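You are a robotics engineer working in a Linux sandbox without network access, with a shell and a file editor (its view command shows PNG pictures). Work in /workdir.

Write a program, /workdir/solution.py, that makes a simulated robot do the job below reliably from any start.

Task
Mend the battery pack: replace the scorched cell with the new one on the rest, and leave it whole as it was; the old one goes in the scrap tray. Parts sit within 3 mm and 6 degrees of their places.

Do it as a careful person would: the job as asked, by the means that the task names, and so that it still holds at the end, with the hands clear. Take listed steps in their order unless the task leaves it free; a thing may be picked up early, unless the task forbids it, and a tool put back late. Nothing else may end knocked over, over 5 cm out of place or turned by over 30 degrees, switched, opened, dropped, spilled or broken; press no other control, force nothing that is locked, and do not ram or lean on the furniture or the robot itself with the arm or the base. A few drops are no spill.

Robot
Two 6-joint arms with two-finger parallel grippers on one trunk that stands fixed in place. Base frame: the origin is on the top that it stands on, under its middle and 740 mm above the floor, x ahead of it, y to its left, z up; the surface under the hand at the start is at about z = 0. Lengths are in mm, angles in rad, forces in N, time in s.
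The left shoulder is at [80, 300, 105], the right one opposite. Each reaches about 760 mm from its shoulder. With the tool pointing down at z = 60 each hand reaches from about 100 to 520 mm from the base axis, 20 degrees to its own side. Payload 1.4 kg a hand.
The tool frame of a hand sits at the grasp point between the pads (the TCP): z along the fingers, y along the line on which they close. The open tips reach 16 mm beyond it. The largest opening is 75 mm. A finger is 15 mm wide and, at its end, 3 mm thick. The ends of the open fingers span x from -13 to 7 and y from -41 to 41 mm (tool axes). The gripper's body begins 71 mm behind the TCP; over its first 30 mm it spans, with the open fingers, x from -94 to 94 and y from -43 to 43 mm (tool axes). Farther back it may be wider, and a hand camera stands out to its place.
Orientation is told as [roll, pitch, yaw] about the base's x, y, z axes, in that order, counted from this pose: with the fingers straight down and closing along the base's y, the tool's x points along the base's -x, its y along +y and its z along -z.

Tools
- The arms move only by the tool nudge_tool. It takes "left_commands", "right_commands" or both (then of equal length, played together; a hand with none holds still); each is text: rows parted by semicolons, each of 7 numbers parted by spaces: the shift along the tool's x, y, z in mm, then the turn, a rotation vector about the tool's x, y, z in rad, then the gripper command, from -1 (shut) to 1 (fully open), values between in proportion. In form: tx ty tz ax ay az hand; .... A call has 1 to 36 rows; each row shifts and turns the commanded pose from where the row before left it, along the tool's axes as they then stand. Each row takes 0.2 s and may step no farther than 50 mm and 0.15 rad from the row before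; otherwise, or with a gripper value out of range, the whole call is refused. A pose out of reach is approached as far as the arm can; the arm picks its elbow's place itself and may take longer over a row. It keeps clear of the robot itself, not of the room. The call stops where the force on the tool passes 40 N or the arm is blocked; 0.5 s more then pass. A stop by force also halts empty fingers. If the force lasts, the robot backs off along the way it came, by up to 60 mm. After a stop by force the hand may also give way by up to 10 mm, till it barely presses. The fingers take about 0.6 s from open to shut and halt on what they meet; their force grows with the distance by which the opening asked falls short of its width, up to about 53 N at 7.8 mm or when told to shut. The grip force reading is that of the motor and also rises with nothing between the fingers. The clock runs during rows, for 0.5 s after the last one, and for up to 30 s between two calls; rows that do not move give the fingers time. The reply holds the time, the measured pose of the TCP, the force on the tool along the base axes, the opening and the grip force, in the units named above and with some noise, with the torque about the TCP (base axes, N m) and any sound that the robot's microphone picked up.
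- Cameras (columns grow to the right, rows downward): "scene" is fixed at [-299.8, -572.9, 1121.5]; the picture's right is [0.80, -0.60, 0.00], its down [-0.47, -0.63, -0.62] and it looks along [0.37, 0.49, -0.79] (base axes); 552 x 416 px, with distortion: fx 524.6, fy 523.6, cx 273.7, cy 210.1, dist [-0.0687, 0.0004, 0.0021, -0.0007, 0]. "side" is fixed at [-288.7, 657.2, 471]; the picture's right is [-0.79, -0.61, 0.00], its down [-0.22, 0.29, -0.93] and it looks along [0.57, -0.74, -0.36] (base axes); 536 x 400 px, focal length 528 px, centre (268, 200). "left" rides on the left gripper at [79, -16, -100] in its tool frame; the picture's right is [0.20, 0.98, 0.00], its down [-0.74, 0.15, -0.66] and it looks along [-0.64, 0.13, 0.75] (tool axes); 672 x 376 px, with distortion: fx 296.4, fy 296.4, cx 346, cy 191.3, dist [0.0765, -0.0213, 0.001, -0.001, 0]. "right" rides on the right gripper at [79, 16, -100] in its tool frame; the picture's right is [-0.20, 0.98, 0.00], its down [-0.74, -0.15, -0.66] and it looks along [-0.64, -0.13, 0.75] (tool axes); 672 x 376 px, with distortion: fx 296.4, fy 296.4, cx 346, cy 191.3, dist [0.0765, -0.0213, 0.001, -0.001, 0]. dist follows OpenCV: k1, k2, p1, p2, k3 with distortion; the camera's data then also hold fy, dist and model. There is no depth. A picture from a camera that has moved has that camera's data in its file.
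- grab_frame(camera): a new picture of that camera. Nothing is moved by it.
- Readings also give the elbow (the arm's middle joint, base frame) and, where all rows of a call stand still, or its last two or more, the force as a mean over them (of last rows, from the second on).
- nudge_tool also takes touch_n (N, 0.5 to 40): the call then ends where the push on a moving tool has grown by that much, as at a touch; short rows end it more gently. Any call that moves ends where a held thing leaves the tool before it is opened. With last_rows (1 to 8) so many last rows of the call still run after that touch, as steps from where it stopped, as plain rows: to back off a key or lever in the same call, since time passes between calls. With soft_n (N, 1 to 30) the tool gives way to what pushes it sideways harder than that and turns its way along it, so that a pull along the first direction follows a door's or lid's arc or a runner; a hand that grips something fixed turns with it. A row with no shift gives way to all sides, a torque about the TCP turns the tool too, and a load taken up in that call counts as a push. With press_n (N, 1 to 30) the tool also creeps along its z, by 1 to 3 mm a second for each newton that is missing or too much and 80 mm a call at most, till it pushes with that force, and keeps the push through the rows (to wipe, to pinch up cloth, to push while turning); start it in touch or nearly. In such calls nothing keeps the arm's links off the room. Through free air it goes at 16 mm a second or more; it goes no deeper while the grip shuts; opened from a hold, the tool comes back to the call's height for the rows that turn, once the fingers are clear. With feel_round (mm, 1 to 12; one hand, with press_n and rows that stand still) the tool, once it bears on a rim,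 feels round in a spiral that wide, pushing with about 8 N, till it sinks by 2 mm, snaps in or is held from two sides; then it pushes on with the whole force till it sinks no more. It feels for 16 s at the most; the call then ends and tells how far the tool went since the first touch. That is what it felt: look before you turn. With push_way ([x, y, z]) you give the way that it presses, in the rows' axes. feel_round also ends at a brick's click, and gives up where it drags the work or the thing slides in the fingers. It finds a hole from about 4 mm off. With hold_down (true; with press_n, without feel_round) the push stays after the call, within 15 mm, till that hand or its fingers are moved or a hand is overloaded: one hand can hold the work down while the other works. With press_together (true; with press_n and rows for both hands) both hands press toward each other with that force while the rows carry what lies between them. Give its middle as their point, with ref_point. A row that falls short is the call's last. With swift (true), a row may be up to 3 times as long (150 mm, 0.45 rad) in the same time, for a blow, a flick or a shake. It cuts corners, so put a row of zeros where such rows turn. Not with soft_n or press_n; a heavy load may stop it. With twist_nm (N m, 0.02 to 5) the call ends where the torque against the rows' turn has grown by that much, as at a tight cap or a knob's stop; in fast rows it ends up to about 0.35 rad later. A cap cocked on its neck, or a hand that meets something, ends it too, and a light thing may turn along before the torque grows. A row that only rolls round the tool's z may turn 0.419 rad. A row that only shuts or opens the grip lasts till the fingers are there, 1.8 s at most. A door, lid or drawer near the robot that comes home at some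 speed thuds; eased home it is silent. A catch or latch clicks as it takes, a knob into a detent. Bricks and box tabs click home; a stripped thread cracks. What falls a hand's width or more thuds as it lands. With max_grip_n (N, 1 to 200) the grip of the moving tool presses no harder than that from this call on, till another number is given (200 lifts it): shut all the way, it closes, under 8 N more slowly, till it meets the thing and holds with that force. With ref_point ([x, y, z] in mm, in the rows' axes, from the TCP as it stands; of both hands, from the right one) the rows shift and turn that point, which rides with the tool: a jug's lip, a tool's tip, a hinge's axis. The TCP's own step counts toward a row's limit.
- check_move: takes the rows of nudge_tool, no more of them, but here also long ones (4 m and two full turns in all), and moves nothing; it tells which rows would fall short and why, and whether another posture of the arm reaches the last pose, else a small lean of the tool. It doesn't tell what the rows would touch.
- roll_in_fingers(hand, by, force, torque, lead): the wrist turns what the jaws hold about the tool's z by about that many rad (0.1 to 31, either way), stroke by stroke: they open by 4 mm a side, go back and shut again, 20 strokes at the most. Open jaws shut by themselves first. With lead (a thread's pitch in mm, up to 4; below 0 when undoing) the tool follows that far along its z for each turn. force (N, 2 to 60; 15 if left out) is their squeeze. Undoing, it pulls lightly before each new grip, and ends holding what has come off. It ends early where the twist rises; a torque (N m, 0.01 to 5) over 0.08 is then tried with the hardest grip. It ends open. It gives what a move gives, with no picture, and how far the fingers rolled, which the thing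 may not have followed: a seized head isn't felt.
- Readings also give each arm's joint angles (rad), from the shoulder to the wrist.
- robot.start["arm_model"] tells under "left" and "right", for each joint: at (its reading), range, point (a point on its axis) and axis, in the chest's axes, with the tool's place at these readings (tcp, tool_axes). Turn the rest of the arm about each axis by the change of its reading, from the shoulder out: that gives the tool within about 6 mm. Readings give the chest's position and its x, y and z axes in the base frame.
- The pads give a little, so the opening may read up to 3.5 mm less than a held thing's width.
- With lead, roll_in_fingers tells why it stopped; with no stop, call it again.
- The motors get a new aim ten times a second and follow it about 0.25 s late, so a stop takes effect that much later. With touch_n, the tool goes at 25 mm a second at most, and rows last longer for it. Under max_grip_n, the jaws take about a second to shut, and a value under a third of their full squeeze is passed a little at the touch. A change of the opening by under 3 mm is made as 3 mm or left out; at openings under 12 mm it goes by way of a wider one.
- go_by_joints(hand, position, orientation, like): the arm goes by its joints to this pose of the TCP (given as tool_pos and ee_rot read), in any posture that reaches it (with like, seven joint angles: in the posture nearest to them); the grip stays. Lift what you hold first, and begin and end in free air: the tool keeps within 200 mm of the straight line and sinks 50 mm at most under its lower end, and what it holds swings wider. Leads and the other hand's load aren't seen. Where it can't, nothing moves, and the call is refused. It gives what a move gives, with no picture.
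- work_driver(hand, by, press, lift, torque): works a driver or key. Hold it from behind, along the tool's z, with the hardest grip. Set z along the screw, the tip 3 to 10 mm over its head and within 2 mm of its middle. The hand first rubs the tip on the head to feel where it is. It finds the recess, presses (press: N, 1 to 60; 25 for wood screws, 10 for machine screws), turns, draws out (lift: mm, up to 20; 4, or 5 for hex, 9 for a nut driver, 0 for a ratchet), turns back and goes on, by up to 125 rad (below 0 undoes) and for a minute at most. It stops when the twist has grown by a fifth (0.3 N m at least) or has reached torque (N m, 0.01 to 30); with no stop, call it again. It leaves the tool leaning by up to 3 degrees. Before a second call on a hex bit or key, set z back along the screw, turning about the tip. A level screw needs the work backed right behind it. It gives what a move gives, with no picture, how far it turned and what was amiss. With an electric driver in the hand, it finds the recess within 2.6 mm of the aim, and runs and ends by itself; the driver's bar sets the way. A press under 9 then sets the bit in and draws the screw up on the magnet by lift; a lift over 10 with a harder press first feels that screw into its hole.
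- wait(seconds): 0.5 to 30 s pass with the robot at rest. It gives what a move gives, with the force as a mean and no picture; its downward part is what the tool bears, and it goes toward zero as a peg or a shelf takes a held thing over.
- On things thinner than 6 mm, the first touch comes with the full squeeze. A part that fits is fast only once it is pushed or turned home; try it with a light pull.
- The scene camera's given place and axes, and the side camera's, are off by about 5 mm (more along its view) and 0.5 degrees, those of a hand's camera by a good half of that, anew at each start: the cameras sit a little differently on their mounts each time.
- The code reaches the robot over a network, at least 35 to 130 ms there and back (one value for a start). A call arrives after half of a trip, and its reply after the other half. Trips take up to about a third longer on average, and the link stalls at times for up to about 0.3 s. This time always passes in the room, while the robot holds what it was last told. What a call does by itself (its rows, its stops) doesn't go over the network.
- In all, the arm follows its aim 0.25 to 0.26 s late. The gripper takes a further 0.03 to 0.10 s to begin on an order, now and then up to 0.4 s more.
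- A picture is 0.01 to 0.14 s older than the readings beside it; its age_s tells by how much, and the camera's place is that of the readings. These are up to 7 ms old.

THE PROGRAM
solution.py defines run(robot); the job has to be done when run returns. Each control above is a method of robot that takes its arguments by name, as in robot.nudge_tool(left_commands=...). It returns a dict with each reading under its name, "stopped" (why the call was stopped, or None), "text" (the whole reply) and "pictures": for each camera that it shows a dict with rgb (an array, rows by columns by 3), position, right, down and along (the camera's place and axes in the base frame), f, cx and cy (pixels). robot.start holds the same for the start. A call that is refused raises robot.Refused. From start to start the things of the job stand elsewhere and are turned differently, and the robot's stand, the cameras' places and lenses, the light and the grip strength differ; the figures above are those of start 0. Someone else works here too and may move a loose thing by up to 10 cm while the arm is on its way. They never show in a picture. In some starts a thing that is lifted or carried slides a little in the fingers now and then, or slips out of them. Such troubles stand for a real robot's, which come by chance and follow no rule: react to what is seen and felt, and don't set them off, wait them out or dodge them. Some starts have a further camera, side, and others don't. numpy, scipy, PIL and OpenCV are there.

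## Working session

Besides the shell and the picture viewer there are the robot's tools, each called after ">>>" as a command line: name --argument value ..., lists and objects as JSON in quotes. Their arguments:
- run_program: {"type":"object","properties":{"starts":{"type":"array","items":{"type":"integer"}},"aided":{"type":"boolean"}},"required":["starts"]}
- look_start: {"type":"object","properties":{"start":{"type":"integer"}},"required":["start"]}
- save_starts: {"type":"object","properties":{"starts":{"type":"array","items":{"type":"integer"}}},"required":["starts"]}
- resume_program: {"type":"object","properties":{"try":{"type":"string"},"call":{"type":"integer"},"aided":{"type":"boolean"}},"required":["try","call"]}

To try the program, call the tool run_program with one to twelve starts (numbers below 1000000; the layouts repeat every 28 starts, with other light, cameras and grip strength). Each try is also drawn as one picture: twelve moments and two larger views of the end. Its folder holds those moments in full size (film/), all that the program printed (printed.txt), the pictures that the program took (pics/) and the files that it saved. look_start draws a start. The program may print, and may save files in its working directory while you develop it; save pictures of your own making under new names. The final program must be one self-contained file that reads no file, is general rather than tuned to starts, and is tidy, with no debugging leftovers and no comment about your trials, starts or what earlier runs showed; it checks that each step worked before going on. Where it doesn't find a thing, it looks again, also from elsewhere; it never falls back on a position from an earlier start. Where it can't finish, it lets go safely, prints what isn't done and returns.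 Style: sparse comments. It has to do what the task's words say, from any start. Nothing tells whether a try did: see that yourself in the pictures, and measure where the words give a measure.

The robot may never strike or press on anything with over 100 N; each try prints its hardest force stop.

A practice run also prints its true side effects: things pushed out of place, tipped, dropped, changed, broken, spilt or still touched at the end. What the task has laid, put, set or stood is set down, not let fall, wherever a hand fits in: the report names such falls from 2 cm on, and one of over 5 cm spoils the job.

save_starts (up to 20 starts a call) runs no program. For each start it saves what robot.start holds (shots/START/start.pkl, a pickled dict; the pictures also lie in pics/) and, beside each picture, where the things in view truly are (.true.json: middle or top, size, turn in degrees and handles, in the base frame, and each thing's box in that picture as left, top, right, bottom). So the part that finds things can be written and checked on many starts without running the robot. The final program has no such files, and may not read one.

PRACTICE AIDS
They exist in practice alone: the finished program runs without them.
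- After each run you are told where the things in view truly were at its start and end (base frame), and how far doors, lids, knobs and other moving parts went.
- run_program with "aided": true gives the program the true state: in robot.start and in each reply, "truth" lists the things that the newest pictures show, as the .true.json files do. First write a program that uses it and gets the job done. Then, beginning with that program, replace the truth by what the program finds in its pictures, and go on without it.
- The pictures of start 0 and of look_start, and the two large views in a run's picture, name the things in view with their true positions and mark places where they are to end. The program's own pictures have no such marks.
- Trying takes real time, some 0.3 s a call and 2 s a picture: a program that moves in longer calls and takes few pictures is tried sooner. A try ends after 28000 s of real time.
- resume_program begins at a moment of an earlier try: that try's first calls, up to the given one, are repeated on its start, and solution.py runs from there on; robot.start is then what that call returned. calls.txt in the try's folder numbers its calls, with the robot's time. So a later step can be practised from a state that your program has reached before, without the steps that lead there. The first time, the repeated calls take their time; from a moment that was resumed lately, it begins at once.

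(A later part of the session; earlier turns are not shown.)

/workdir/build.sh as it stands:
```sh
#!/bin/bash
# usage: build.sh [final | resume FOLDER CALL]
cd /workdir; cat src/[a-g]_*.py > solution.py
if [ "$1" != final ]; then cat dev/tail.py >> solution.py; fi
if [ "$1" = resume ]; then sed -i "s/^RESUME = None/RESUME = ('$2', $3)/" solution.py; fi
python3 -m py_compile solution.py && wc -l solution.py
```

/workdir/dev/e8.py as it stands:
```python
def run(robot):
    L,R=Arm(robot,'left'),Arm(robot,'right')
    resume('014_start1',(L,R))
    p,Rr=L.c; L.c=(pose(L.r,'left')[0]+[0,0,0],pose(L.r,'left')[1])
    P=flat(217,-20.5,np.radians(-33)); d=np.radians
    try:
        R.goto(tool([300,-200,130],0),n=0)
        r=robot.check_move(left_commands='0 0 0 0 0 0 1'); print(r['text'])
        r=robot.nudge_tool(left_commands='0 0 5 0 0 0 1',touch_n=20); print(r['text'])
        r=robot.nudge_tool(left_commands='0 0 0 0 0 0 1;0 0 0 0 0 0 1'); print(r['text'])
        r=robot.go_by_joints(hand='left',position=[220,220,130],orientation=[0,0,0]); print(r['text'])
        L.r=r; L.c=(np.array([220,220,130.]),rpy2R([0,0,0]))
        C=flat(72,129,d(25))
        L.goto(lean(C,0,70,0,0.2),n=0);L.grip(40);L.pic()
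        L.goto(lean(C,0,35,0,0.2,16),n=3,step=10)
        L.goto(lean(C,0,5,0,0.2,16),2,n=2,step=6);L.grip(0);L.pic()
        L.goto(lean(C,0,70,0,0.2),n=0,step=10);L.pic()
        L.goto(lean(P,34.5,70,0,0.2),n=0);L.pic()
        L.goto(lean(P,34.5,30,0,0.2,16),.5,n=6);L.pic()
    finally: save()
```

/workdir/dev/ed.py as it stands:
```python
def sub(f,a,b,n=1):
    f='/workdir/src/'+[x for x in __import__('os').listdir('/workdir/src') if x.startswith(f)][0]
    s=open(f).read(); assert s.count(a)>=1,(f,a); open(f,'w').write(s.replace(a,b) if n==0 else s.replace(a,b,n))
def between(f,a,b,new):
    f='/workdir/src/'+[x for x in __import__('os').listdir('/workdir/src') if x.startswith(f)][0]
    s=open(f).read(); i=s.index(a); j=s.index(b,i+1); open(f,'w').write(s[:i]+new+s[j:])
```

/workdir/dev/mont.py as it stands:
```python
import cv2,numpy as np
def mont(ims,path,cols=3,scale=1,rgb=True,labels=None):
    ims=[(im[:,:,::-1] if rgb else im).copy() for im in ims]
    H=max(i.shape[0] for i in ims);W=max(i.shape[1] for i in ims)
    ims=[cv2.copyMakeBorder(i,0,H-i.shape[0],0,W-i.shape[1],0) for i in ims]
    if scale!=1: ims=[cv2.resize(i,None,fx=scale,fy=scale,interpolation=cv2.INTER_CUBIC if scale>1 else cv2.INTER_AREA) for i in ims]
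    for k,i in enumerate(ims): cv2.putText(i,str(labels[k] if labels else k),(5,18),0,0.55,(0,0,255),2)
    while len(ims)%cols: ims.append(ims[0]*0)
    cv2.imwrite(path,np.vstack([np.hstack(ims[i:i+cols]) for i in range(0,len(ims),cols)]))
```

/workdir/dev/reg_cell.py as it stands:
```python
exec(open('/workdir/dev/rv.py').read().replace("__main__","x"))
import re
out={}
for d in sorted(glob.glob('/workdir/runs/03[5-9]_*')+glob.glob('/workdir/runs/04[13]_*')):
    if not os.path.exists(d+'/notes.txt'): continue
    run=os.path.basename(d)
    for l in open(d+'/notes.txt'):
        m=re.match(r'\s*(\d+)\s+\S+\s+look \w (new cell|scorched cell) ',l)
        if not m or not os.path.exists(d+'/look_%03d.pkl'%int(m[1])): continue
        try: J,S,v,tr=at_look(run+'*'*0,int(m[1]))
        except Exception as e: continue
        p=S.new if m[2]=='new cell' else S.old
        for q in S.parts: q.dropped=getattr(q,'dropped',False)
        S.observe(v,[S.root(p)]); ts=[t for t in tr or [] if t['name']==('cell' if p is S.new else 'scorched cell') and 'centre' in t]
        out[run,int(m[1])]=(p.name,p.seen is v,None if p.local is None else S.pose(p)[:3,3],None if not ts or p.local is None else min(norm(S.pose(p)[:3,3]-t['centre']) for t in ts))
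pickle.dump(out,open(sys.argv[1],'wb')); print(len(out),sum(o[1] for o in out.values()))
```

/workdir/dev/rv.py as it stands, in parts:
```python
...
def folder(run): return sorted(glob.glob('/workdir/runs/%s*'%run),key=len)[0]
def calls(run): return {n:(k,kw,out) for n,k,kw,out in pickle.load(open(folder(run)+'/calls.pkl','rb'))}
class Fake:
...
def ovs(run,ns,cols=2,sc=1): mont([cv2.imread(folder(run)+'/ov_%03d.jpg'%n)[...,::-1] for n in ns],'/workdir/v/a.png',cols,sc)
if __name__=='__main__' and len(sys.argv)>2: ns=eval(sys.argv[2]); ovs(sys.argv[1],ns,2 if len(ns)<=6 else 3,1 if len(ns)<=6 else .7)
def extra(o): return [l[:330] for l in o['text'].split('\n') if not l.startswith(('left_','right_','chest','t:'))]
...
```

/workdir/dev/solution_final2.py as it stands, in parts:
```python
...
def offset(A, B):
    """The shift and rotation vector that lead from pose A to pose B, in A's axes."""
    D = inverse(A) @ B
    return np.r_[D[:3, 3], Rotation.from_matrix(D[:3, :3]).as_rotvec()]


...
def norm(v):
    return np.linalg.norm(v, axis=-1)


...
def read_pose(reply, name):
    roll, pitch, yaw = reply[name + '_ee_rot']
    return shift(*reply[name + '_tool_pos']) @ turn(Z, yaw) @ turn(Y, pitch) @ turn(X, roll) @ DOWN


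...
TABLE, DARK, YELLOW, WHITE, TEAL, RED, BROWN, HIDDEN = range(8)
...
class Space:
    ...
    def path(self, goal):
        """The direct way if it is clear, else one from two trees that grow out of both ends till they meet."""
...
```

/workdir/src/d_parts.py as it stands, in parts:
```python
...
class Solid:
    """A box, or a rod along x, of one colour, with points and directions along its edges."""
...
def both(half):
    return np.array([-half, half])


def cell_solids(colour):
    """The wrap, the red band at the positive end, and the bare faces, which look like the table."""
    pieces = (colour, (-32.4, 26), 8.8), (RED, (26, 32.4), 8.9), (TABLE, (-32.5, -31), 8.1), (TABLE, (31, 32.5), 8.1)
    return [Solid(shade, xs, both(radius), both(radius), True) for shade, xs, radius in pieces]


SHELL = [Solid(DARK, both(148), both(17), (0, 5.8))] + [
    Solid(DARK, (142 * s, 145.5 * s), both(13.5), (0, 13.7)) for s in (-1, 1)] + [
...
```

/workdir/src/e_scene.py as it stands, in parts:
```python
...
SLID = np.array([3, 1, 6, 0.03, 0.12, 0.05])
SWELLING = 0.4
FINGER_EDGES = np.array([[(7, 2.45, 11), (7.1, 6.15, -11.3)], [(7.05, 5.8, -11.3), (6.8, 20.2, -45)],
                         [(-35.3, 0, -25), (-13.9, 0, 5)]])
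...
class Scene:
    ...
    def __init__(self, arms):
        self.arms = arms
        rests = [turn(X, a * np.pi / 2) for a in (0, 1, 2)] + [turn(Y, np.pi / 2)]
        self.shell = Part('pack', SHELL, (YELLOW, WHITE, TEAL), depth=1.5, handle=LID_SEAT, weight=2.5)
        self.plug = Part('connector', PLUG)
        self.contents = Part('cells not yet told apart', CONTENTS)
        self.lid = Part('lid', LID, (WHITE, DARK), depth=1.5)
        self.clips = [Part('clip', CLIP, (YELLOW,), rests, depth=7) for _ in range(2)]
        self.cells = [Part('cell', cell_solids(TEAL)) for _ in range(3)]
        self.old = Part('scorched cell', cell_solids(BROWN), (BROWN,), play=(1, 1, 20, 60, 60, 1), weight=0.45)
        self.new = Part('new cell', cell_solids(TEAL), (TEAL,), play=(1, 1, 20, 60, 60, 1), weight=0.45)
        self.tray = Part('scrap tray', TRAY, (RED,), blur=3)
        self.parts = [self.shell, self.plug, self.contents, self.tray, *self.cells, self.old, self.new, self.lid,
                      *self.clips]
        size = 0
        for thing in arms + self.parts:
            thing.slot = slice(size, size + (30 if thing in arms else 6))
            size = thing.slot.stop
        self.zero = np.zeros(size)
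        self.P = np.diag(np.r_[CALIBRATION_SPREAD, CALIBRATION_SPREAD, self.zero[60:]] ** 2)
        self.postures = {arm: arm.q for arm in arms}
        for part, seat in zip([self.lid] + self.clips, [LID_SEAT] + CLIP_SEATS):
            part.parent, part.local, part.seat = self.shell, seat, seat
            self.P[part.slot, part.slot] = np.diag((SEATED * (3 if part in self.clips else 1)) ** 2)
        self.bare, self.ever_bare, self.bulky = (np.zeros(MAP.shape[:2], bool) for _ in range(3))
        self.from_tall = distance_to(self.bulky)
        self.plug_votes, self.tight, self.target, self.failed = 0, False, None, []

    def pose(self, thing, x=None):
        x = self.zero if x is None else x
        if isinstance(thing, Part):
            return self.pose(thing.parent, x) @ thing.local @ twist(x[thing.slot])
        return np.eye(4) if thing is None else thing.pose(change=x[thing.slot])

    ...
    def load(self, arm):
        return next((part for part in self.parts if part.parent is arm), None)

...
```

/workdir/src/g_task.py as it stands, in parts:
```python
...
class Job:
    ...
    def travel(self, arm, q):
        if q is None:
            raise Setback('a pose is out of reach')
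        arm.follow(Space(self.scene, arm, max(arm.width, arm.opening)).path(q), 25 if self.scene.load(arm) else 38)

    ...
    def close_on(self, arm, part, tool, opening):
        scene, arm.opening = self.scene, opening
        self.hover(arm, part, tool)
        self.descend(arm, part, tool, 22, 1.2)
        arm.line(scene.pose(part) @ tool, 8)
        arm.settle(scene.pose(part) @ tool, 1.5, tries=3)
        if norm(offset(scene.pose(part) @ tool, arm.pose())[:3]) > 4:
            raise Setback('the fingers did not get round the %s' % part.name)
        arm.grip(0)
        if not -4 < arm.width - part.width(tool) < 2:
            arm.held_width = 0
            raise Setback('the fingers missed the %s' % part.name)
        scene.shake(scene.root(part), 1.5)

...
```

View /workdir/v/a.png

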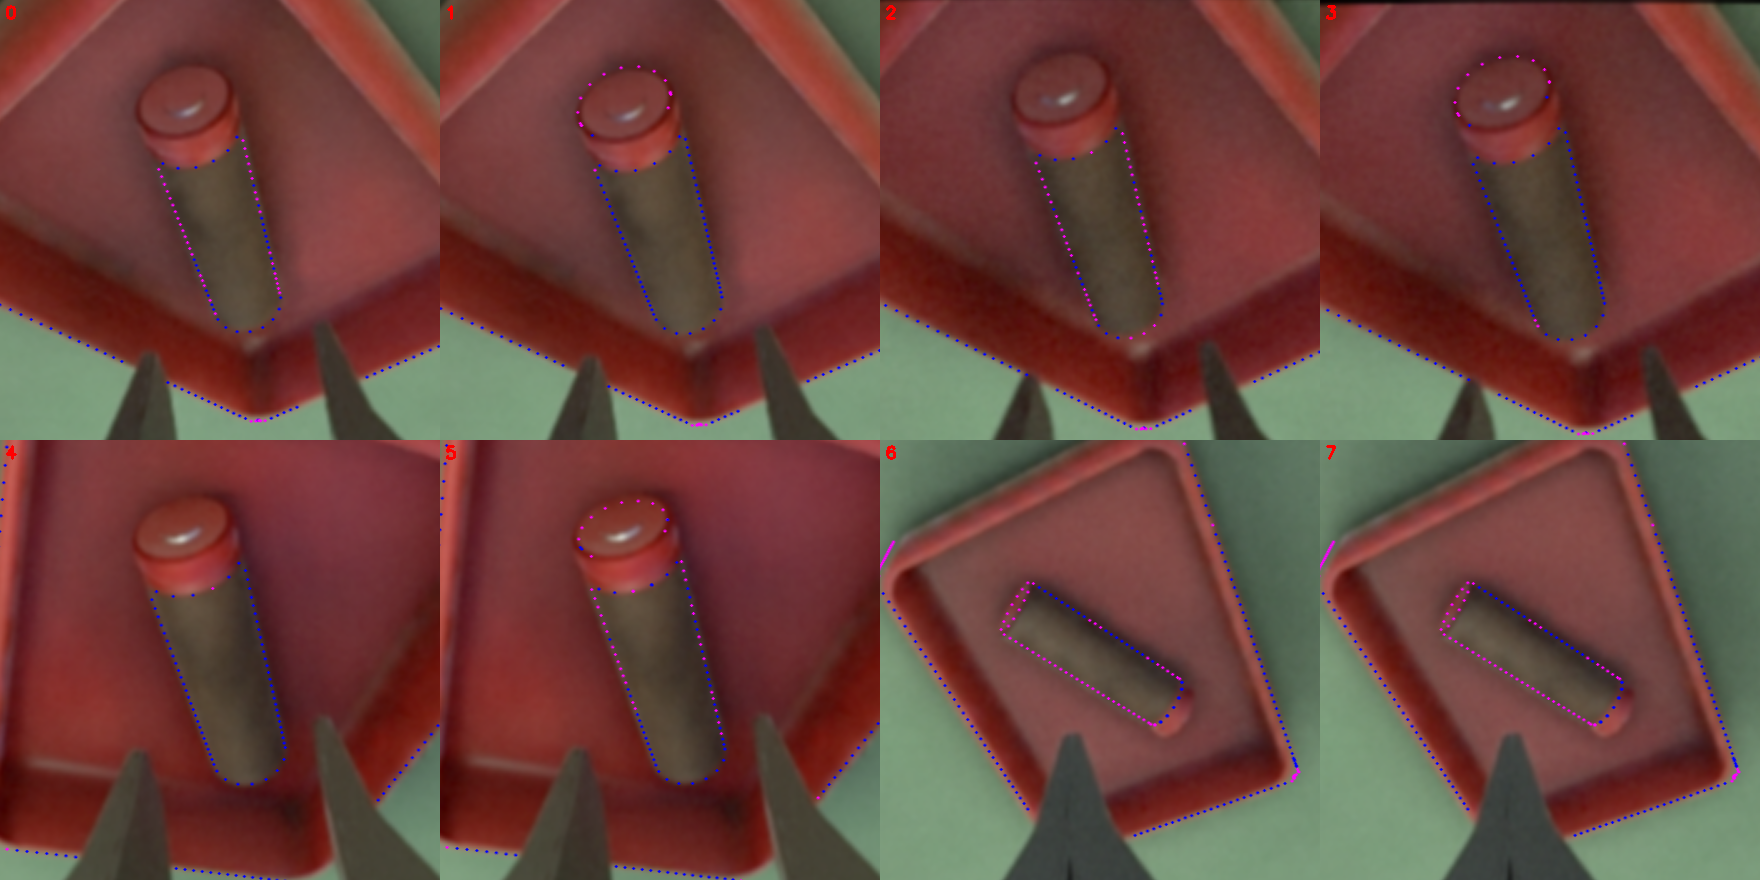

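```bash
cd /workdir; python3 - <<'E'
exec(open('/workdir/dev/ed.py').read())
between('d','def cell_solids(colour):','SHELL = [','''def cell_solids(colour, face=TABLE):
    """The wrap, the red band at the positive end, and the bare faces, which mirror what the cell lies on."""
    pieces = (colour, (-32.4, 26), 8.8), (RED, (26, 32.4), 8.9), (face, (-32.5, -31), 8.1), (face, (31, 32.5), 8.1)
    return [Solid(shade, xs, both(radius), both(radius), True) for shade, xs, radius in pieces]


''')
sub('e',"""cell_solids(BROWN), (BROWN,), play=(1, 1, 20, 60, 60, 1), weight=0.45)""","""cell_solids(BROWN, HIDDEN), (BROWN,), play=ROLLING, weight=0.45)""")
sub('e',"""cell_solids(TEAL), (TEAL,), play=(1, 1, 20, 60, 60, 1), weight=0.45)""","""cell_solids(TEAL), (TEAL,), play=ROLLING, weight=0.45)""")
sub('e',"""SWELLING = 0.4
""","""ROLLING = np.array([1, 1, 20, 60, 60, 1])
SWELLING = 0.4
""")
sub('g',"""        if norm(offset(scene.pose(part) @ tool, arm.pose())[:3]) > 4:
""","""        if norm(offset(scene.pose(part) @ tool, arm.pose())[:3]) > (6 if part.round and not part.parent else 4):
""")
E
timeout 280 python3 dev/reg_cell.py v/cell2.pkl
python3 - <<'E'
import pickle,numpy as np
A,B,C=[pickle.load(open('/workdir/v/cell%d.pkl'%i,'rb')) for i in range(3)]
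for k in A:
    a,c=A[k],C[k]
    d=0 if a[2] is None or c[2] is None else np.linalg.norm(a[2]-c[2])
    if a[0][0]=='s' and (a[1]!=c[1] or d>1.2): print(k,a[0],a[1],c[1],round(d,1),[None if x[3] is None else round(float(x[3]),1) for x in (a,c)])
print('still missed',[(k[0][-6:],k[1],C[k][0][:3]) for k in C if not C[k][1]])
E
```

```text
249 233
('036_start10', 154) scorched cell False True 0.4 [5.5, 5.8]
('036_start14', 252) scorched cell False True 2.5 [11.1, 11.6]
('036_start17', 310) scorched cell False True 1.3 [1.0, 1.0]
('036_start5', 373) scorched cell False True 0.2 [15.6, 15.7]
('038_start1028', 305) scorched cell True True 7.8 [7.3, 9.4]
('041_start2019', 147) scorched cell False True 0.3 [11.3, 11.5]
still missed [('tart11', 153, 'sco'), ('tart12', 156, 'sco'), ('tart21', 149, 'sco'), ('tart10', 415, 'sco'), ('tart15', 148, 'sco'), ('tart16', 220, 'sco'), ('tart17', 149, 'sco'), ('tart17', 153, 'new'), ('tart17', 308, 'sco'), ('tart22', 146, 'sco'), ('tart25', 145, 'sco'), ('rt1010', 146, 'sco'), ('rt2022', 151, 'sco'), ('rt2032', 145, 'sco'), ('rt2037', 162, 'sco'), ('rt2037', 429, 'sco')]
```

```bash
cd /workdir; ./build.sh final; awk 'length>120{print FILENAME": "FNR}' solution.py; grep -n "open(\|pickle\|truth\|imwrite" solution.py; cp solution.py dev/solution_final3.py; diff dev/solution_final2.py solution.py
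```

```text
1937 solution.py
529,532c529,532
< def cell_solids(colour):
<     """The wrap, the red positive end, and the bare negative end, which looks like the table."""
<     return [Solid(shade, xs, both(radius), both(radius), True)
<             for shade, xs, radius in ((colour, (-32.4, 26), 8.8), (RED, (26, 32.5), 8.9), (TABLE, (-32.5, -31), 8.1))]
---
> def cell_solids(colour, face=TABLE):
>     """The wrap, the red band at the positive end, and the bare faces, which mirror what the cell lies on."""
>     pieces = (colour, (-32.4, 26), 8.8), (RED, (26, 32.4), 8.9), (face, (-32.5, -31), 8.1), (face, (31, 32.5), 8.1)
>     return [Solid(shade, xs, both(radius), both(radius), True) for shade, xs, radius in pieces]
590a591
> ROLLING = np.array([1, 1, 20, 60, 60, 1])
628,629c629,630
<         self.old = Part('scorched cell', cell_solids(BROWN), (BROWN,), play=(1, 1, 20, 60, 60, 1), weight=0.45)
<         self.new = Part('new cell', cell_solids(TEAL), (TEAL,), play=(1, 1, 20, 60, 60, 1), weight=0.45)
---
>         self.old = Part('scorched cell', cell_solids(BROWN, HIDDEN), (BROWN,), play=ROLLING, weight=0.45)
>         self.new = Part('new cell', cell_solids(TEAL), (TEAL,), play=ROLLING, weight=0.45)
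798c799
<         faint = (pairs == 8 * TABLE + DARK) & view.in_shadow(project(points)) | (pairs == 8 * DARK + BROWN)
---
>         faint = np.isin(pairs - 8 * TABLE, (DARK, TEAL)) & view.in_shadow(project(points)) | (pairs == 8 * DARK + BROWN)
893,894c894,896
<         found = [(score(T, True), T) for _, T in sorted(found, key=lambda option: -option[0])[:4]]
<         return [option for option in found if option[0] > 0.15]
---
>         found = [T for _, T in sorted(found, key=lambda option: -option[0])[:4] if score(T, True) > 0.15]
>         # A clip looks the same end for end, so it is taken to have turned the shorter way.
>         return [T @ turn(Z, np.pi * (root in self.clips and np.sum(root.local[:3, :2] * T[:3, :2]) < 0)) for T in found]
914c916
<                 yield from ((T, lying) for _, T in self.guesses(view, root))
---
>                 yield from ((T, lying) for T in self.guesses(view, root))
1486c1488
<         if norm(offset(scene.pose(part) @ tool, arm.pose())[:3]) > 4:
---
>         if norm(offset(scene.pose(part) @ tool, arm.pose())[:3]) > (6 if part.round and not part.parent else 4):
1839,1841c1841
<         turned = heading(inverse(scene.pose(pack)) @ scene.pose(clip))
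<         seats = [(1 - np.cos(turned + flip), clip.seat @ turn(Z, flip)) for flip in (0, np.pi)]
<         arm, seat = self.fetch(clip, pack, seats)
---
>         arm, seat = self.fetch(clip, pack, [(0, clip.seat)] + [(4, clip.seat @ turn(Z, np.pi))] * (self.misses > 3))
```

>>> run_program --starts '[2036,2038,2039,2040,2041,2042,2043,2044,2051,2063,2065,2049]' --aided false

```text
start 2036: the program ran to its end; ended at 625 s after 299 calls; force stops 0; side effects: none; picture: runs/044_start2036/film.png
truly, at the start (base frame, mm): battery shell middle [482.0, 85.0, 8.0], turned -91.0 degrees; cell middle [253.0, 189.0, 12.0], turned 0.0 degrees; battery lid middle [475.0, 85.0, 15.0], turned -91.0 degrees; lid clip middle [478.0, 189.0, 15.0], turned -91.0 degrees; lid clip middle [473.0, -19.0, 15.0], turned -91.0 degrees; scrap tray top [236.0, -136.0, 4.0], turned -137.0 degrees; orange keycap middle [331.0, 422.0, 12.0], turned -90.0 degrees; red keycap middle [273.0, 422.0, 12.0], turned -90.0 degrees; rest middle [290.0, 152.0, 7.0], turned -109.0 degrees; thumb nut middle [390.0, 480.0, 12.0], turned 0.0 degrees; switch plate middle [450.0, 480.0, 16.0], turned -90.0 degrees; keycap board middle [365.0, 480.0, 7.0], turned -90.0 degrees; purple keycap middle [331.0, 480.0, 12.0], turned -90.0 degrees; blue keycap middle [273.0, 480.0, 12.0], turned -90.0 degrees; scrap tray middle [236.0, -136.0, 14.0], turned -137.0 degrees; green keycap middle [331.0, 538.0, 12.0], turned -90.0 degrees
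truly, at the end (base frame, mm): battery shell middle [482.0, 82.0, 8.0], turned -92.0 degrees; battery lid middle [475.0, 82.0, 15.0], turned -92.0 degrees; lid clip middle [478.0, 186.0, 15.0], turned -92.0 degrees; lid clip middle [472.0, -22.0, 15.0], turned -91.0 degrees; scorched cell middle [237.0, -138.0, 13.0], turned 73.0 degrees; scrap tray top [236.0, -136.0, 4.0], turned -137.0 degrees; red keycap middle [273.0, 422.0, 12.0], turned -90.0 degrees; rest middle [290.0, 152.0, 7.0], turned -109.0 degrees; orange keycap middle [331.0, 422.0, 12.0], turned -90.0 degrees
Could not put on the lid this time: the lid did not go on.
The pack is mended.

start 2038: the program ran to its end; ended at 559 s after 281 calls; force stops 0; side effects: none; picture: runs/044_start2038/film.png
truly, at the start (base frame, mm): battery shell middle [240.0, -314.0, 8.0], turned -111.0 degrees; cell middle [436.0, -311.0, 9.0], turned -63.0 degrees; battery lid middle [234.0, -312.0, 15.0], turned -111.0 degrees; lid clip middle [271.0, -215.0, 15.0], turned -111.0 degrees; lid clip middle [197.0, -409.0, 15.0], turned -111.0 degrees; scrap tray top [405.0, -453.0, 4.0], turned -178.0 degrees; thumb nut middle [390.0, 280.0, 12.0], turned 0.0 degrees; switch plate middle [450.0, 280.0, 16.0], turned -90.0 degrees; keycap board middle [365.0, 280.0, 7.0], turned -90.0 degrees; purple keycap middle [331.0, 280.0, 12.0], turned -90.0 degrees; green keycap middle [331.0, 338.0, 12.0], turned -90.0 degrees; orange keycap middle [331.0, 222.0, 12.0], turned -90.0 degrees; blue keycap middle [273.0, 280.0, 12.0], turned -90.0 degrees; yellow keycap middle [273.0, 338.0, 12.0], turned -90.0 degrees; red keycap middle [273.0, 222.0, 12.0], turned -90.0 degrees; scrap tray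 middle [405.0, -453.0, 14.0], turned -178.0 degrees
truly, at the end (base frame, mm): battery shell middle [237.0, -314.0, 8.0], turned -111.0 degrees; cell middle [219.0, -344.0, 12.0], turned -112.0 degrees; battery lid middle [231.0, -312.0, 15.0], turned -111.0 degrees; lid clip middle [269.0, -215.0, 15.0], turned -111.0 degrees; lid clip middle [194.0, -409.0, 15.0], turned -111.0 degrees; scorched cell middle [402.0, -452.0, 13.0], turned -118.0 degrees; scrap tray top [405.0, -453.0, 4.0], turned -178.0 degrees; blue keycap middle [273.0, 280.0, 12.0], turned -90.0 degrees; yellow keycap middle [273.0, 338.0, 12.0], turned -90.0 degrees; red keycap middle [273.0, 222.0, 12.0], turned -90.0 degrees; purple keycap middle [331.0, 280.0, 12.0], turned -90.0 degrees
The pack is mended.

start 2039: the program ran to its end; ended at 869 s after 412 calls; force stops 0; side effects: none; picture: runs/044_start2039/film.png
truly, at the start (base frame, mm): battery shell middle [301.0, -60.0, 8.0], turned -157.0 degrees; cell middle [409.0, 142.0, 15.0], turned 110.0 degrees; battery lid middle [298.0, -54.0, 15.0], turned -157.0 degrees; lid clip middle [394.0, -14.0, 15.0], turned -157.0 degrees; lid clip middle [202.0, -94.0, 15.0], turned -157.0 degrees; scrap tray top [250.0, -239.0, 4.0], turned 1.0 degrees; switch plate middle [400.0, 430.0, 16.0], turned -90.0 degrees; orange keycap middle [281.0, 372.0, 12.0], turned -90.0 degrees; thumb nut middle [340.0, 430.0, 12.0], turned 0.0 degrees; keycap board middle [315.0, 430.0, 7.0], turned -90.0 degrees; scrap tray middle [250.0, -239.0, 14.0], turned 1.0 degrees; purple keycap middle [281.0, 430.0, 12.0], turned -90.0 degrees; rest middle [397.0, 107.0, 7.0], turned -69.0 degrees; leaflet middle [592.0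, -186.0, 133.0], turned -91.0 degrees; red keycap middle [223.0, 372.0, 12.0], turned -90.0 degrees; blue keycap middle [223.0, 430.0, 12.0], turned -90.0 degrees
truly, at the end (base frame, mm): battery shell middle [300.0, -61.0, 8.0], turned -157.0 degrees; cell middle [266.0, -67.0, 12.0], turned -157.0 degrees; battery lid middle [298.0, -54.0, 15.0], turned -157.0 degrees; lid clip middle [394.0, -15.0, 15.0], turned -157.0 degrees; lid clip middle [202.0, -94.0, 15.0], turned -157.0 degrees; scorched cell middle [247.0, -241.0, 13.0], turned 151.0 degrees; scrap tray top [250.0, -239.0, 4.0], turned 1.0 degrees; red keycap middle [223.0, 372.0, 12.0], turned -90.0 degrees; orange keycap middle [281.0, 372.0, 12.0], turned -90.0 degrees; blue keycap middle [223.0, 430.0, 12.0], turned -90.0 degrees; purple keycap middle [281.0, 430.0, 12.0], turned -90.0 degrees; thumb nut middle [340.0, 430.0, 12.0], turned 0.0 degrees; keycap board middle [315.0, 430.0, 7.0], turned -90.0 degrees; scrap tray middle [250.0, -239.0, 14.0], turned 1.0 degrees
Could not take off a clip this time: the left hand lost its load.
Could not put in the new cell this time: the fingers missed the new cell.
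Could not put on a clip this time: the clip has moved.
Could not put on a clip this time: the left arm came too near the rest of the robot.
Could not put on a clip this time: the clip has to be reached another way.
The pack is mended.

start 2040: the program ran to its end; ended at 584 s after 286 calls; force stops 0; side effects: none; picture: runs/044_start2040/film.png
truly, at the start (base frame, mm): battery shell middle [168.0, -78.0, 8.0], turned -80.0 degrees; cell middle [360.0, -63.0, 9.0], turned 176.0 degrees; battery lid middle [162.0, -79.0, 15.0], turned -80.0 degrees; lid clip middle [145.0, 24.0, 15.0], turned -80.0 degrees; lid clip middle [179.0, -182.0, 15.0], turned -80.0 degrees; scrap tray top [306.0, -298.0, 4.0], turned 95.0 degrees; leaflet middle [525.0, -211.0, 133.0], turned -86.0 degrees; scrap tray middle [306.0, -298.0, 14.0], turned 95.0 degrees; switch plate middle [400.0, 430.0, 16.0], turned -90.0 degrees; orange keycap middle [281.0, 372.0, 12.0], turned -90.0 degrees; thumb nut middle [340.0, 430.0, 12.0], turned 0.0 degrees; keycap board middle [315.0, 430.0, 7.0], turned -90.0 degrees; purple keycap middle [281.0, 430.0, 12.0], turned -90.0 degrees; red keycap middle [223.0, 372.0, 12.0], turned -90.0 degrees; rest middle [320.0, 110.0, 7.0], turned -90.0 degrees; blue keycap middle [223.0, 430.0, 12.0], turned -90.0 degrees
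truly, at the end (base frame, mm): battery shell middle [166.0, -78.0, 8.0], turned -80.0 degrees; cell middle [165.0, -113.0, 12.0], turned -80.0 degrees; battery lid middle [160.0, -79.0, 15.0], turned -80.0 degrees; lid clip middle [143.0, 24.0, 15.0], turned -81.0 degrees; lid clip middle [177.0, -181.0, 15.0], turned -80.0 degrees; scorched cell middle [306.0, -300.0, 13.0], turned -114.0 degrees; scrap tray top [306.0, -298.0, 4.0], turned 95.0 degrees; red keycap middle [223.0, 372.0, 12.0], turned -90.0 degrees; scrap tray middle [306.0, -298.0, 14.0], turned 95.0 degrees; orange keycap middle [281.0, 372.0, 12.0], turned -90.0 degrees
The pack is mended.

start 2041: the program ran to its end; ended at 663 s after 304 calls; force stops 0; side effects: none; picture: runs/044_start2041/film.png
truly, at the start (base frame, mm): battery shell middle [199.0, -76.0, 8.0], turned -52.0 degrees; cell middle [288.0, 212.0, 9.0], turned 111.0 degrees; battery lid middle [194.0, -80.0, 15.0], turned -52.0 degrees; lid clip middle [130.0, 2.0, 15.0], turned -52.0 degrees; lid clip middle [259.0, -161.0, 15.0], turned -52.0 degrees; scrap tray top [397.0, -297.0, 4.0], turned -80.0 degrees; scrap tray middle [397.0, -297.0, 14.0], turned -80.0 degrees; rest middle [370.0, 160.0, 7.0], turned -90.0 degrees; orange keycap middle [331.0, 422.0, 12.0], turned -90.0 degrees; red keycap middle [273.0, 422.0, 12.0], turned -90.0 degrees; thumb nut middle [390.0, 480.0, 12.0], turned 0.0 degrees; switch plate middle [450.0, 480.0, 16.0], turned -90.0 degrees; keycap board middle [365.0, 480.0, 7.0], turned -90.0 degrees; purple keycap middle [331.0, 480.0, 12.0], turned -90.0 degrees; blue keycap middle [273.0, 480.0, 12.0], turned -90.0 degrees; green keycap middle [331.0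, 538.0, 12.0], turned -90.0 degrees
truly, at the end (base frame, mm): battery shell middle [197.0, -77.0, 8.0], turned -52.0 degrees; cell middle [213.0, -108.0, 12.0], turned -52.0 degrees; battery lid middle [192.0, -80.0, 15.0], turned -52.0 degrees; lid clip middle [128.0, 1.0, 15.0], turned -52.0 degrees; lid clip middle [256.0, -162.0, 15.0], turned -52.0 degrees; red keycap middle [273.0, 422.0, 12.0], turned -90.0 degrees
Could not put in the new cell this time: the new cell has to be reached another way.
The pack is mended.

start 2042: the program ran to its end; ended at 590 s after 288 calls; force stops 0; side effects: none; picture: runs/044_start2042/film.png
truly, at the start (base frame, mm): battery shell middle [188.0, -30.0, 8.0], turned -60.0 degrees; cell middle [508.0, 320.0, 9.0], turned -29.0 degrees; battery lid middle [183.0, -33.0, 15.0], turned -60.0 degrees; lid clip middle [131.0, 57.0, 15.0], turned -60.0 degrees; lid clip middle [235.0, -123.0, 15.0], turned -60.0 degrees; scrap tray top [369.0, -202.0, 4.0], turned 103.0 degrees; rest middle [370.0, 260.0, 7.0], turned -90.0 degrees; scrap tray middle [369.0, -202.0, 14.0], turned 103.0 degrees; orange keycap middle [331.0, 522.0, 12.0], turned -90.0 degrees; red keycap middle [273.0, 522.0, 12.0], turned -90.0 degrees; switch plate middle [450.0, 580.0, 16.0], turned -90.0 degrees; keycap board middle [365.0, 580.0, 7.0], turned -90.0 degrees; leaflet middle [585.0, -40.0, 133.0], turned -103.0 degrees
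truly, at the end (base frame, mm): battery shell middle [187.0, -31.0, 8.0], turned -60.0 degrees; cell middle [199.0, -63.0, 12.0], turned -60.0 degrees; battery lid middle [182.0, -34.0, 15.0], turned -60.0 degrees; lid clip middle [130.0, 56.0, 15.0], turned -60.0 degrees; lid clip middle [234.0, -124.0, 15.0], turned -60.0 degrees; scorched cell middle [374.0, -200.0, 13.0], turned -167.0 degrees
The pack is mended.

start 2043: the program ran to its end; ended at 593 s after 305 calls; force stops 0; side effects: none; picture: runs/044_start2043/film.png
truly, at the start (base frame, mm): battery shell middle [425.0, -124.0, 8.0], turned -93.0 degrees; cell middle [366.0, 144.0, 9.0], turned -49.0 degrees; battery lid middle [419.0, -124.0, 15.0], turned -93.0 degrees; lid clip middle [425.0, -20.0, 15.0], turned -93.0 degrees; lid clip middle [413.0, -227.0, 15.0], turned -93.0 degrees; scrap tray top [239.0, -152.0, 4.0], turned -121.0 degrees; rest middle [370.0, 260.0, 7.0], turned -90.0 degrees; scrap tray middle [239.0, -152.0, 14.0], turned -121.0 degrees; orange keycap middle [331.0, 522.0, 12.0], turned -90.0 degrees; red keycap middle [273.0, 522.0, 12.0], turned -90.0 degrees; leaflet middle [610.0, -89.0, 133.0], turned -95.0 degrees; thumb nut middle [390.0, 580.0, 12.0], turned 0.0 degrees; switch plate middle [450.0, 580.0, 16.0], turned -90.0 degrees; keycap board middle [365.0, 580.0, 7.0], turned -90.0 degrees; purple keycap middle [331.0, 580.0, 12.0], turned -90.0 degrees; blue keycap middle [273.0, 580.0, 12.0], turned -90.0 degrees
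truly, at the end (base frame, mm): battery shell middle [422.0, -125.0, 8.0], turned -93.0 degrees; cell middle [413.0, -159.0, 12.0], turned -93.0 degrees; battery lid middle [415.0, -125.0, 15.0], turned -93.0 degrees; lid clip middle [421.0, -21.0, 15.0], turned -93.0 degrees; lid clip middle [410.0, -229.0, 15.0], turned -93.0 degrees; scorched cell middle [238.0, -155.0, 13.0], turned -90.0 degrees; scrap tray top [239.0, -152.0, 4.0], turned -121.0 degrees
The pack is mended.

start 2044: the program ran to its end; ended at 584 s after 282 calls; force stops 0; side effects: none; picture: runs/044_start2044/film.png
truly, at the start (base frame, mm): battery shell middle [135.0, 2.0, 8.0], turned -81.0 degrees; cell middle [338.0, 193.0, 9.0], turned 94.0 degrees; battery lid middle [128.0, 0.0, 15.0], turned -81.0 degrees; lid clip middle [112.0, 103.0, 15.0], turned -81.0 degrees; lid clip middle [145.0, -102.0, 15.0], turned -81.0 degrees; scrap tray top [300.0, -164.0, 4.0], turned -54.0 degrees; rest middle [270.0, 260.0, 7.0], turned -90.0 degrees; scrap tray middle [300.0, -164.0, 14.0], turned -54.0 degrees; switch plate middle [350.0, 580.0, 16.0], turned -90.0 degrees; leaflet middle [517.0, 4.0, 133.0], turned -93.0 degrees; keycap board middle [265.0, 580.0, 7.0], turned -90.0 degrees; blue keycap middle [173.0, 580.0, 12.0], turned -90.0 degrees; yellow keycap middle [173.0, 638.0, 12.0], turned -90.0 degrees
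truly, at the end (base frame, mm): battery shell middle [136.0, 1.0, 8.0], turned -80.0 degrees; cell middle [135.0, -34.0, 12.0], turned -81.0 degrees; battery lid middle [129.0, -1.0, 15.0], turned -81.0 degrees; lid clip middle [112.0, 102.0, 15.0], turned -81.0 degrees; lid clip middle [146.0, -103.0, 15.0], turned -80.0 degrees; scrap tray top [300.0, -164.0, 4.0], turned -54.0 degrees; rest middle [270.0, 260.0, 7.0], turned -90.0 degrees; scrap tray middle [300.0, -164.0, 14.0], turned -54.0 degrees
The pack is mended.

start 2051: the program ran to its end; ended at 599 s after 303 calls; force stops 0; side effects: none; picture: runs/044_start2051/film.png
truly, at the start (base frame, mm): battery shell middle [374.0, 198.0, 8.0], turned -173.0 degrees; cell middle [617.0, 374.0, 9.0], turned -77.0 degrees; battery lid middle [374.0, 204.0, 15.0], turned -173.0 degrees; lid clip middle [477.0, 216.0, 15.0], turned -173.0 degrees; lid clip middle [270.0, 192.0, 15.0], turned -173.0 degrees; scrap tray top [152.0, 39.0, 4.0], turned 167.0 degrees; rest middle [516.0, 346.0, 7.0], turned -135.0 degrees; leaflet middle [533.0, -3.0, 133.0], turned -138.0 degrees; scrap tray middle [152.0, 39.0, 14.0], turned 167.0 degrees; orange keycap middle [674.0, 559.0, 12.0], turned -135.0 degrees; red keycap middle [633.0, 600.0, 12.0], turned -135.0 degrees
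truly, at the end (base frame, mm): battery shell middle [374.0, 196.0, 8.0], turned -174.0 degrees; cell middle [338.0, 198.0, 12.0], turned -174.0 degrees; battery lid middle [373.0, 203.0, 15.0], turned -174.0 degrees; lid clip middle [476.0, 214.0, 15.0], turned -174.0 degrees; lid clip middle [269.0, 191.0, 15.0], turned -174.0 degrees; scorched cell middle [150.0, 38.0, 13.0], turned 47.0 degrees; scrap tray top [152.0, 39.0, 4.0], turned 167.0 degrees
Could not put on the lid this time: the lid has moved.
The pack is mended.

start 2063: the program ran to its end; ended at 602 s after 228 calls; force stops 0; side effects: none; picture: runs/044_start2063/film.png
truly, at the start (base frame, mm): battery shell middle [307.0, 163.0, 8.0], turned -79.0 degrees; cell middle [358.0, 389.0, 9.0], turned 51.0 degrees; battery lid middle [300.0, 162.0, 15.0], turned -79.0 degrees; lid clip middle [282.0, 264.0, 15.0], turned -79.0 degrees; lid clip middle [319.0, 59.0, 15.0], turned -79.0 degrees; scrap tray top [172.0, 12.0, 4.0], turned -155.0 degrees; rest middle [516.0, 346.0, 7.0], turned -135.0 degrees; scrap tray middle [172.0, 12.0, 14.0], turned -155.0 degrees; leaflet middle [545.0, 10.0, 133.0], turned -134.0 degrees; orange keycap middle [674.0, 559.0, 12.0], turned -135.0 degrees; red keycap middle [633.0, 600.0, 12.0], turned -135.0 degrees
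truly, at the end (base frame, mm): battery shell middle [146.0, -105.0, 8.0], turned 23.0 degrees; cell middle [358.0, 389.0, 9.0], turned 51.0 degrees; battery lid middle [148.0, -112.0, 15.0], turned 23.0 degrees; lid clip middle [53.0, -152.0, 15.0], turned 23.0 degrees; lid clip middle [283.0, 152.0, 13.0], turned 45.0 degrees; scrap tray top [172.0, 12.0, 4.0], turned -155.0 degrees
Could not take off a clip this time: the right arm came too near the rest of the robot.
Could not take off a clip this time: the right arm came too near the rest of the robot.
Could not take off a clip this time: the right arm came too near the rest of the robot.
Could not take off a clip this time: the right arm came too near the rest of the robot.
Could not take off a clip this time: the right arm came too near the rest of the robot.
Could not take off a clip this time: the right arm came too near the rest of the robot.
Could not take off a clip this time: the right arm came too near the rest of the robot.
Could not take off a clip this time: the right arm came too near the rest of the robot.
Could not take off a clip this time: the right arm came too near the rest of the robot.
Could not take off a clip this time: the right arm came too near the rest of the robot.
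Could not take off a clip this time: the right arm came too near the rest of the robot.
Not done: take off a clip, and all that follows.

start 2065: the program ran to its end; ended at 704 s after 345 calls; force stops 0; side effects: none; picture: runs/044_start2065/film.png
truly, at the start (base frame, mm): battery shell middle [376.0, 57.0, 8.0], turned 174.0 degrees; cell middle [653.0, -138.0, 9.0], turned -141.0 degrees; battery lid middle [377.0, 64.0, 15.0], turned 174.0 degrees; lid clip middle [480.0, 52.0, 15.0], turned 174.0 degrees; lid clip middle [274.0, 75.0, 15.0], turned 174.0 degrees; scrap tray top [350.0, -98.0, 4.0], turned 155.0 degrees; leaflet middle [558.0, -295.0, 133.0], turned 179.0 degrees; scrap tray middle [350.0, -98.0, 14.0], turned 155.0 degrees
truly, at the end (base frame, mm): battery shell middle [379.0, 58.0, 8.0], turned 174.0 degrees; cell middle [345.0, 67.0, 12.0], turned 174.0 degrees; battery lid middle [380.0, 64.0, 15.0], turned 174.0 degrees; lid clip middle [483.0, 53.0, 15.0], turned 175.0 degrees; lid clip middle [276.0, 75.0, 15.0], turned 174.0 degrees; scorched cell middle [311.0, -142.0, 13.0], turned -169.0 degrees; scrap tray top [312.0, -142.0, 4.0], turned 131.0 degrees; scrap tray middle [312.0, -142.0, 14.0], turned 131.0 degrees
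Could not lay the scorched cell in the tray this time: the scrap tray has to be reached another way.
Could not put in the new cell this time: the new cell has to be reached another way.
The pack is mended.

start 2049: the program ran to its end; ended at 641 s after 335 calls; force stops 0; side effects: none; picture: runs/044_start2049/film.png
truly, at the start (base frame, mm): battery shell middle [377.0, 227.0, 8.0], turned -178.0 degrees; cell middle [561.0, 416.0, 9.0], turned -73.0 degrees; battery lid middle [377.0, 233.0, 15.0], turned -178.0 degrees; lid clip middle [481.0, 236.0, 15.0], turned -178.0 degrees; lid clip middle [273.0, 230.0, 15.0], turned -178.0 degrees; scrap tray top [218.0, 37.0, 4.0], turned -98.0 degrees; rest middle [516.0, 346.0, 7.0], turned -135.0 degrees; leaflet middle [509.0, 11.0, 133.0], turned -133.0 degrees; scrap tray middle [218.0, 37.0, 14.0], turned -98.0 degrees; red keycap middle [633.0, 600.0, 12.0], turned -135.0 degrees
truly, at the end (base frame, mm): battery shell middle [377.0, 226.0, 8.0], turned -179.0 degrees; battery lid middle [377.0, 233.0, 15.0], turned -179.0 degrees; lid clip middle [481.0, 234.0, 15.0], turned -180.0 degrees; lid clip middle [273.0, 231.0, 15.0], turned -179.0 degrees; scorched cell middle [217.0, 38.0, 13.0], turned 52.0 degrees; scrap tray top [218.0, 37.0, 4.0], turned -98.0 degrees
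Could not put in the new cell this time: the left hand lost its load.
Could not put on a clip this time: the clip has moved.
The pack is mended.
```

```bash
cd /workdir; python3 - <<'E'
exec(open('/workdir/dev/rv.py').read().replace("__main__","x"))
import re
for d in sorted(glob.glob('/workdir/runs/03[4-9]_*')+glob.glob('/workdir/runs/04[13]_*')):
    if not os.path.exists(d+'/calls.pkl'): continue
    run=os.path.basename(d)
    try: C=calls(run)
    except Exception: continue
    for n,(k,kw,o) in C.items():
        if 'out of reach' in o['text']:
            side='left' if 'left_commands' in kw else 'right'
            l=[x for x in o['text'].split('\n') if 'out of reach' in x][0]
            print(run,n,side,np.round(o[side+'_tool_pos']),l[l.index('out of reach'):][:210])
E
```

```text
035_start13 62 left [334. 148.  30.] out of reach, approached as far as the arm can: row 1 (row 1: the arm would meet the other arm; short by 4.0 mm and 0.017 rad)
035_start13 63 left [338. 131.  78.] out of reach, approached as far as the arm can: row 1 (row 1: the arm would meet the other arm; short by 13.0 mm and 0.052 rad)
036_start16 315 left [104. 146.  35.] out of reach, approached as far as the arm can: row 4 (row 4: the arm would meet the robot's body; short by 6.0 mm and 0.0 rad)
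036_start16 324 left [101. 140.  33.] out of reach, approached as far as the arm can: row 5 (row 5: the arm would meet the robot's body; short by 4.0 mm and 0.0 rad)
036_start19 55 right [  76. -132.   57.] out of reach, approached as far as the arm can: row 6 (row 6: the arm would meet the robot's body; short by 5.0 mm and 0.0 rad)
036_start19 154 right [ 162. -106.   30.] out of reach, approached as far as the arm can: row 4 (row 4: the arm would meet the robot's body; short by 15.0 mm and 0.052 rad)
037_start19 50 right [  75. -134.   59.] out of reach, approached as far as the arm can: row 5 (row 5: the arm would meet the robot's body; short by 6.0 mm and 0.0 rad)
037_start19 148 right [ 161. -106.   30.] out of reach, approached as far as the arm can: row 4 (row 4: the arm would meet the robot's body; short by 19.0 mm and 0.07 rad)
037_start20 149 left [240. -52. 164.] out of reach, approached as far as the arm can: row 6 (row 6: the arm would meet the other arm; short by 26.0 mm and 0.035 rad)
039_start1012 347 left [ 135. -192.   59.] out of reach, approached as far as the arm can: row 1 (row 1: the arm would meet the other arm; short by 4.0 mm and 0.017 rad)
043_start2035 51 right [  75. -134.   58.] out of reach, approached as far as the arm can: row 5 (row 5: the arm would meet the robot's body; short by 6.0 mm and 0.0 rad)
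043_start2035 66 right [  64. -149.   52.] out of reach, approached as far as the arm can: row 7 (row 7: the arm would meet the robot's body; short by 6.0 mm and 0.0 rad)
043_start2035 164 right [ 161. -108.   31.] out of reach, approached as far as the arm can: row 4 (row 4: the arm would meet the robot's body; short by 19.0 mm and 0.07 rad)
```

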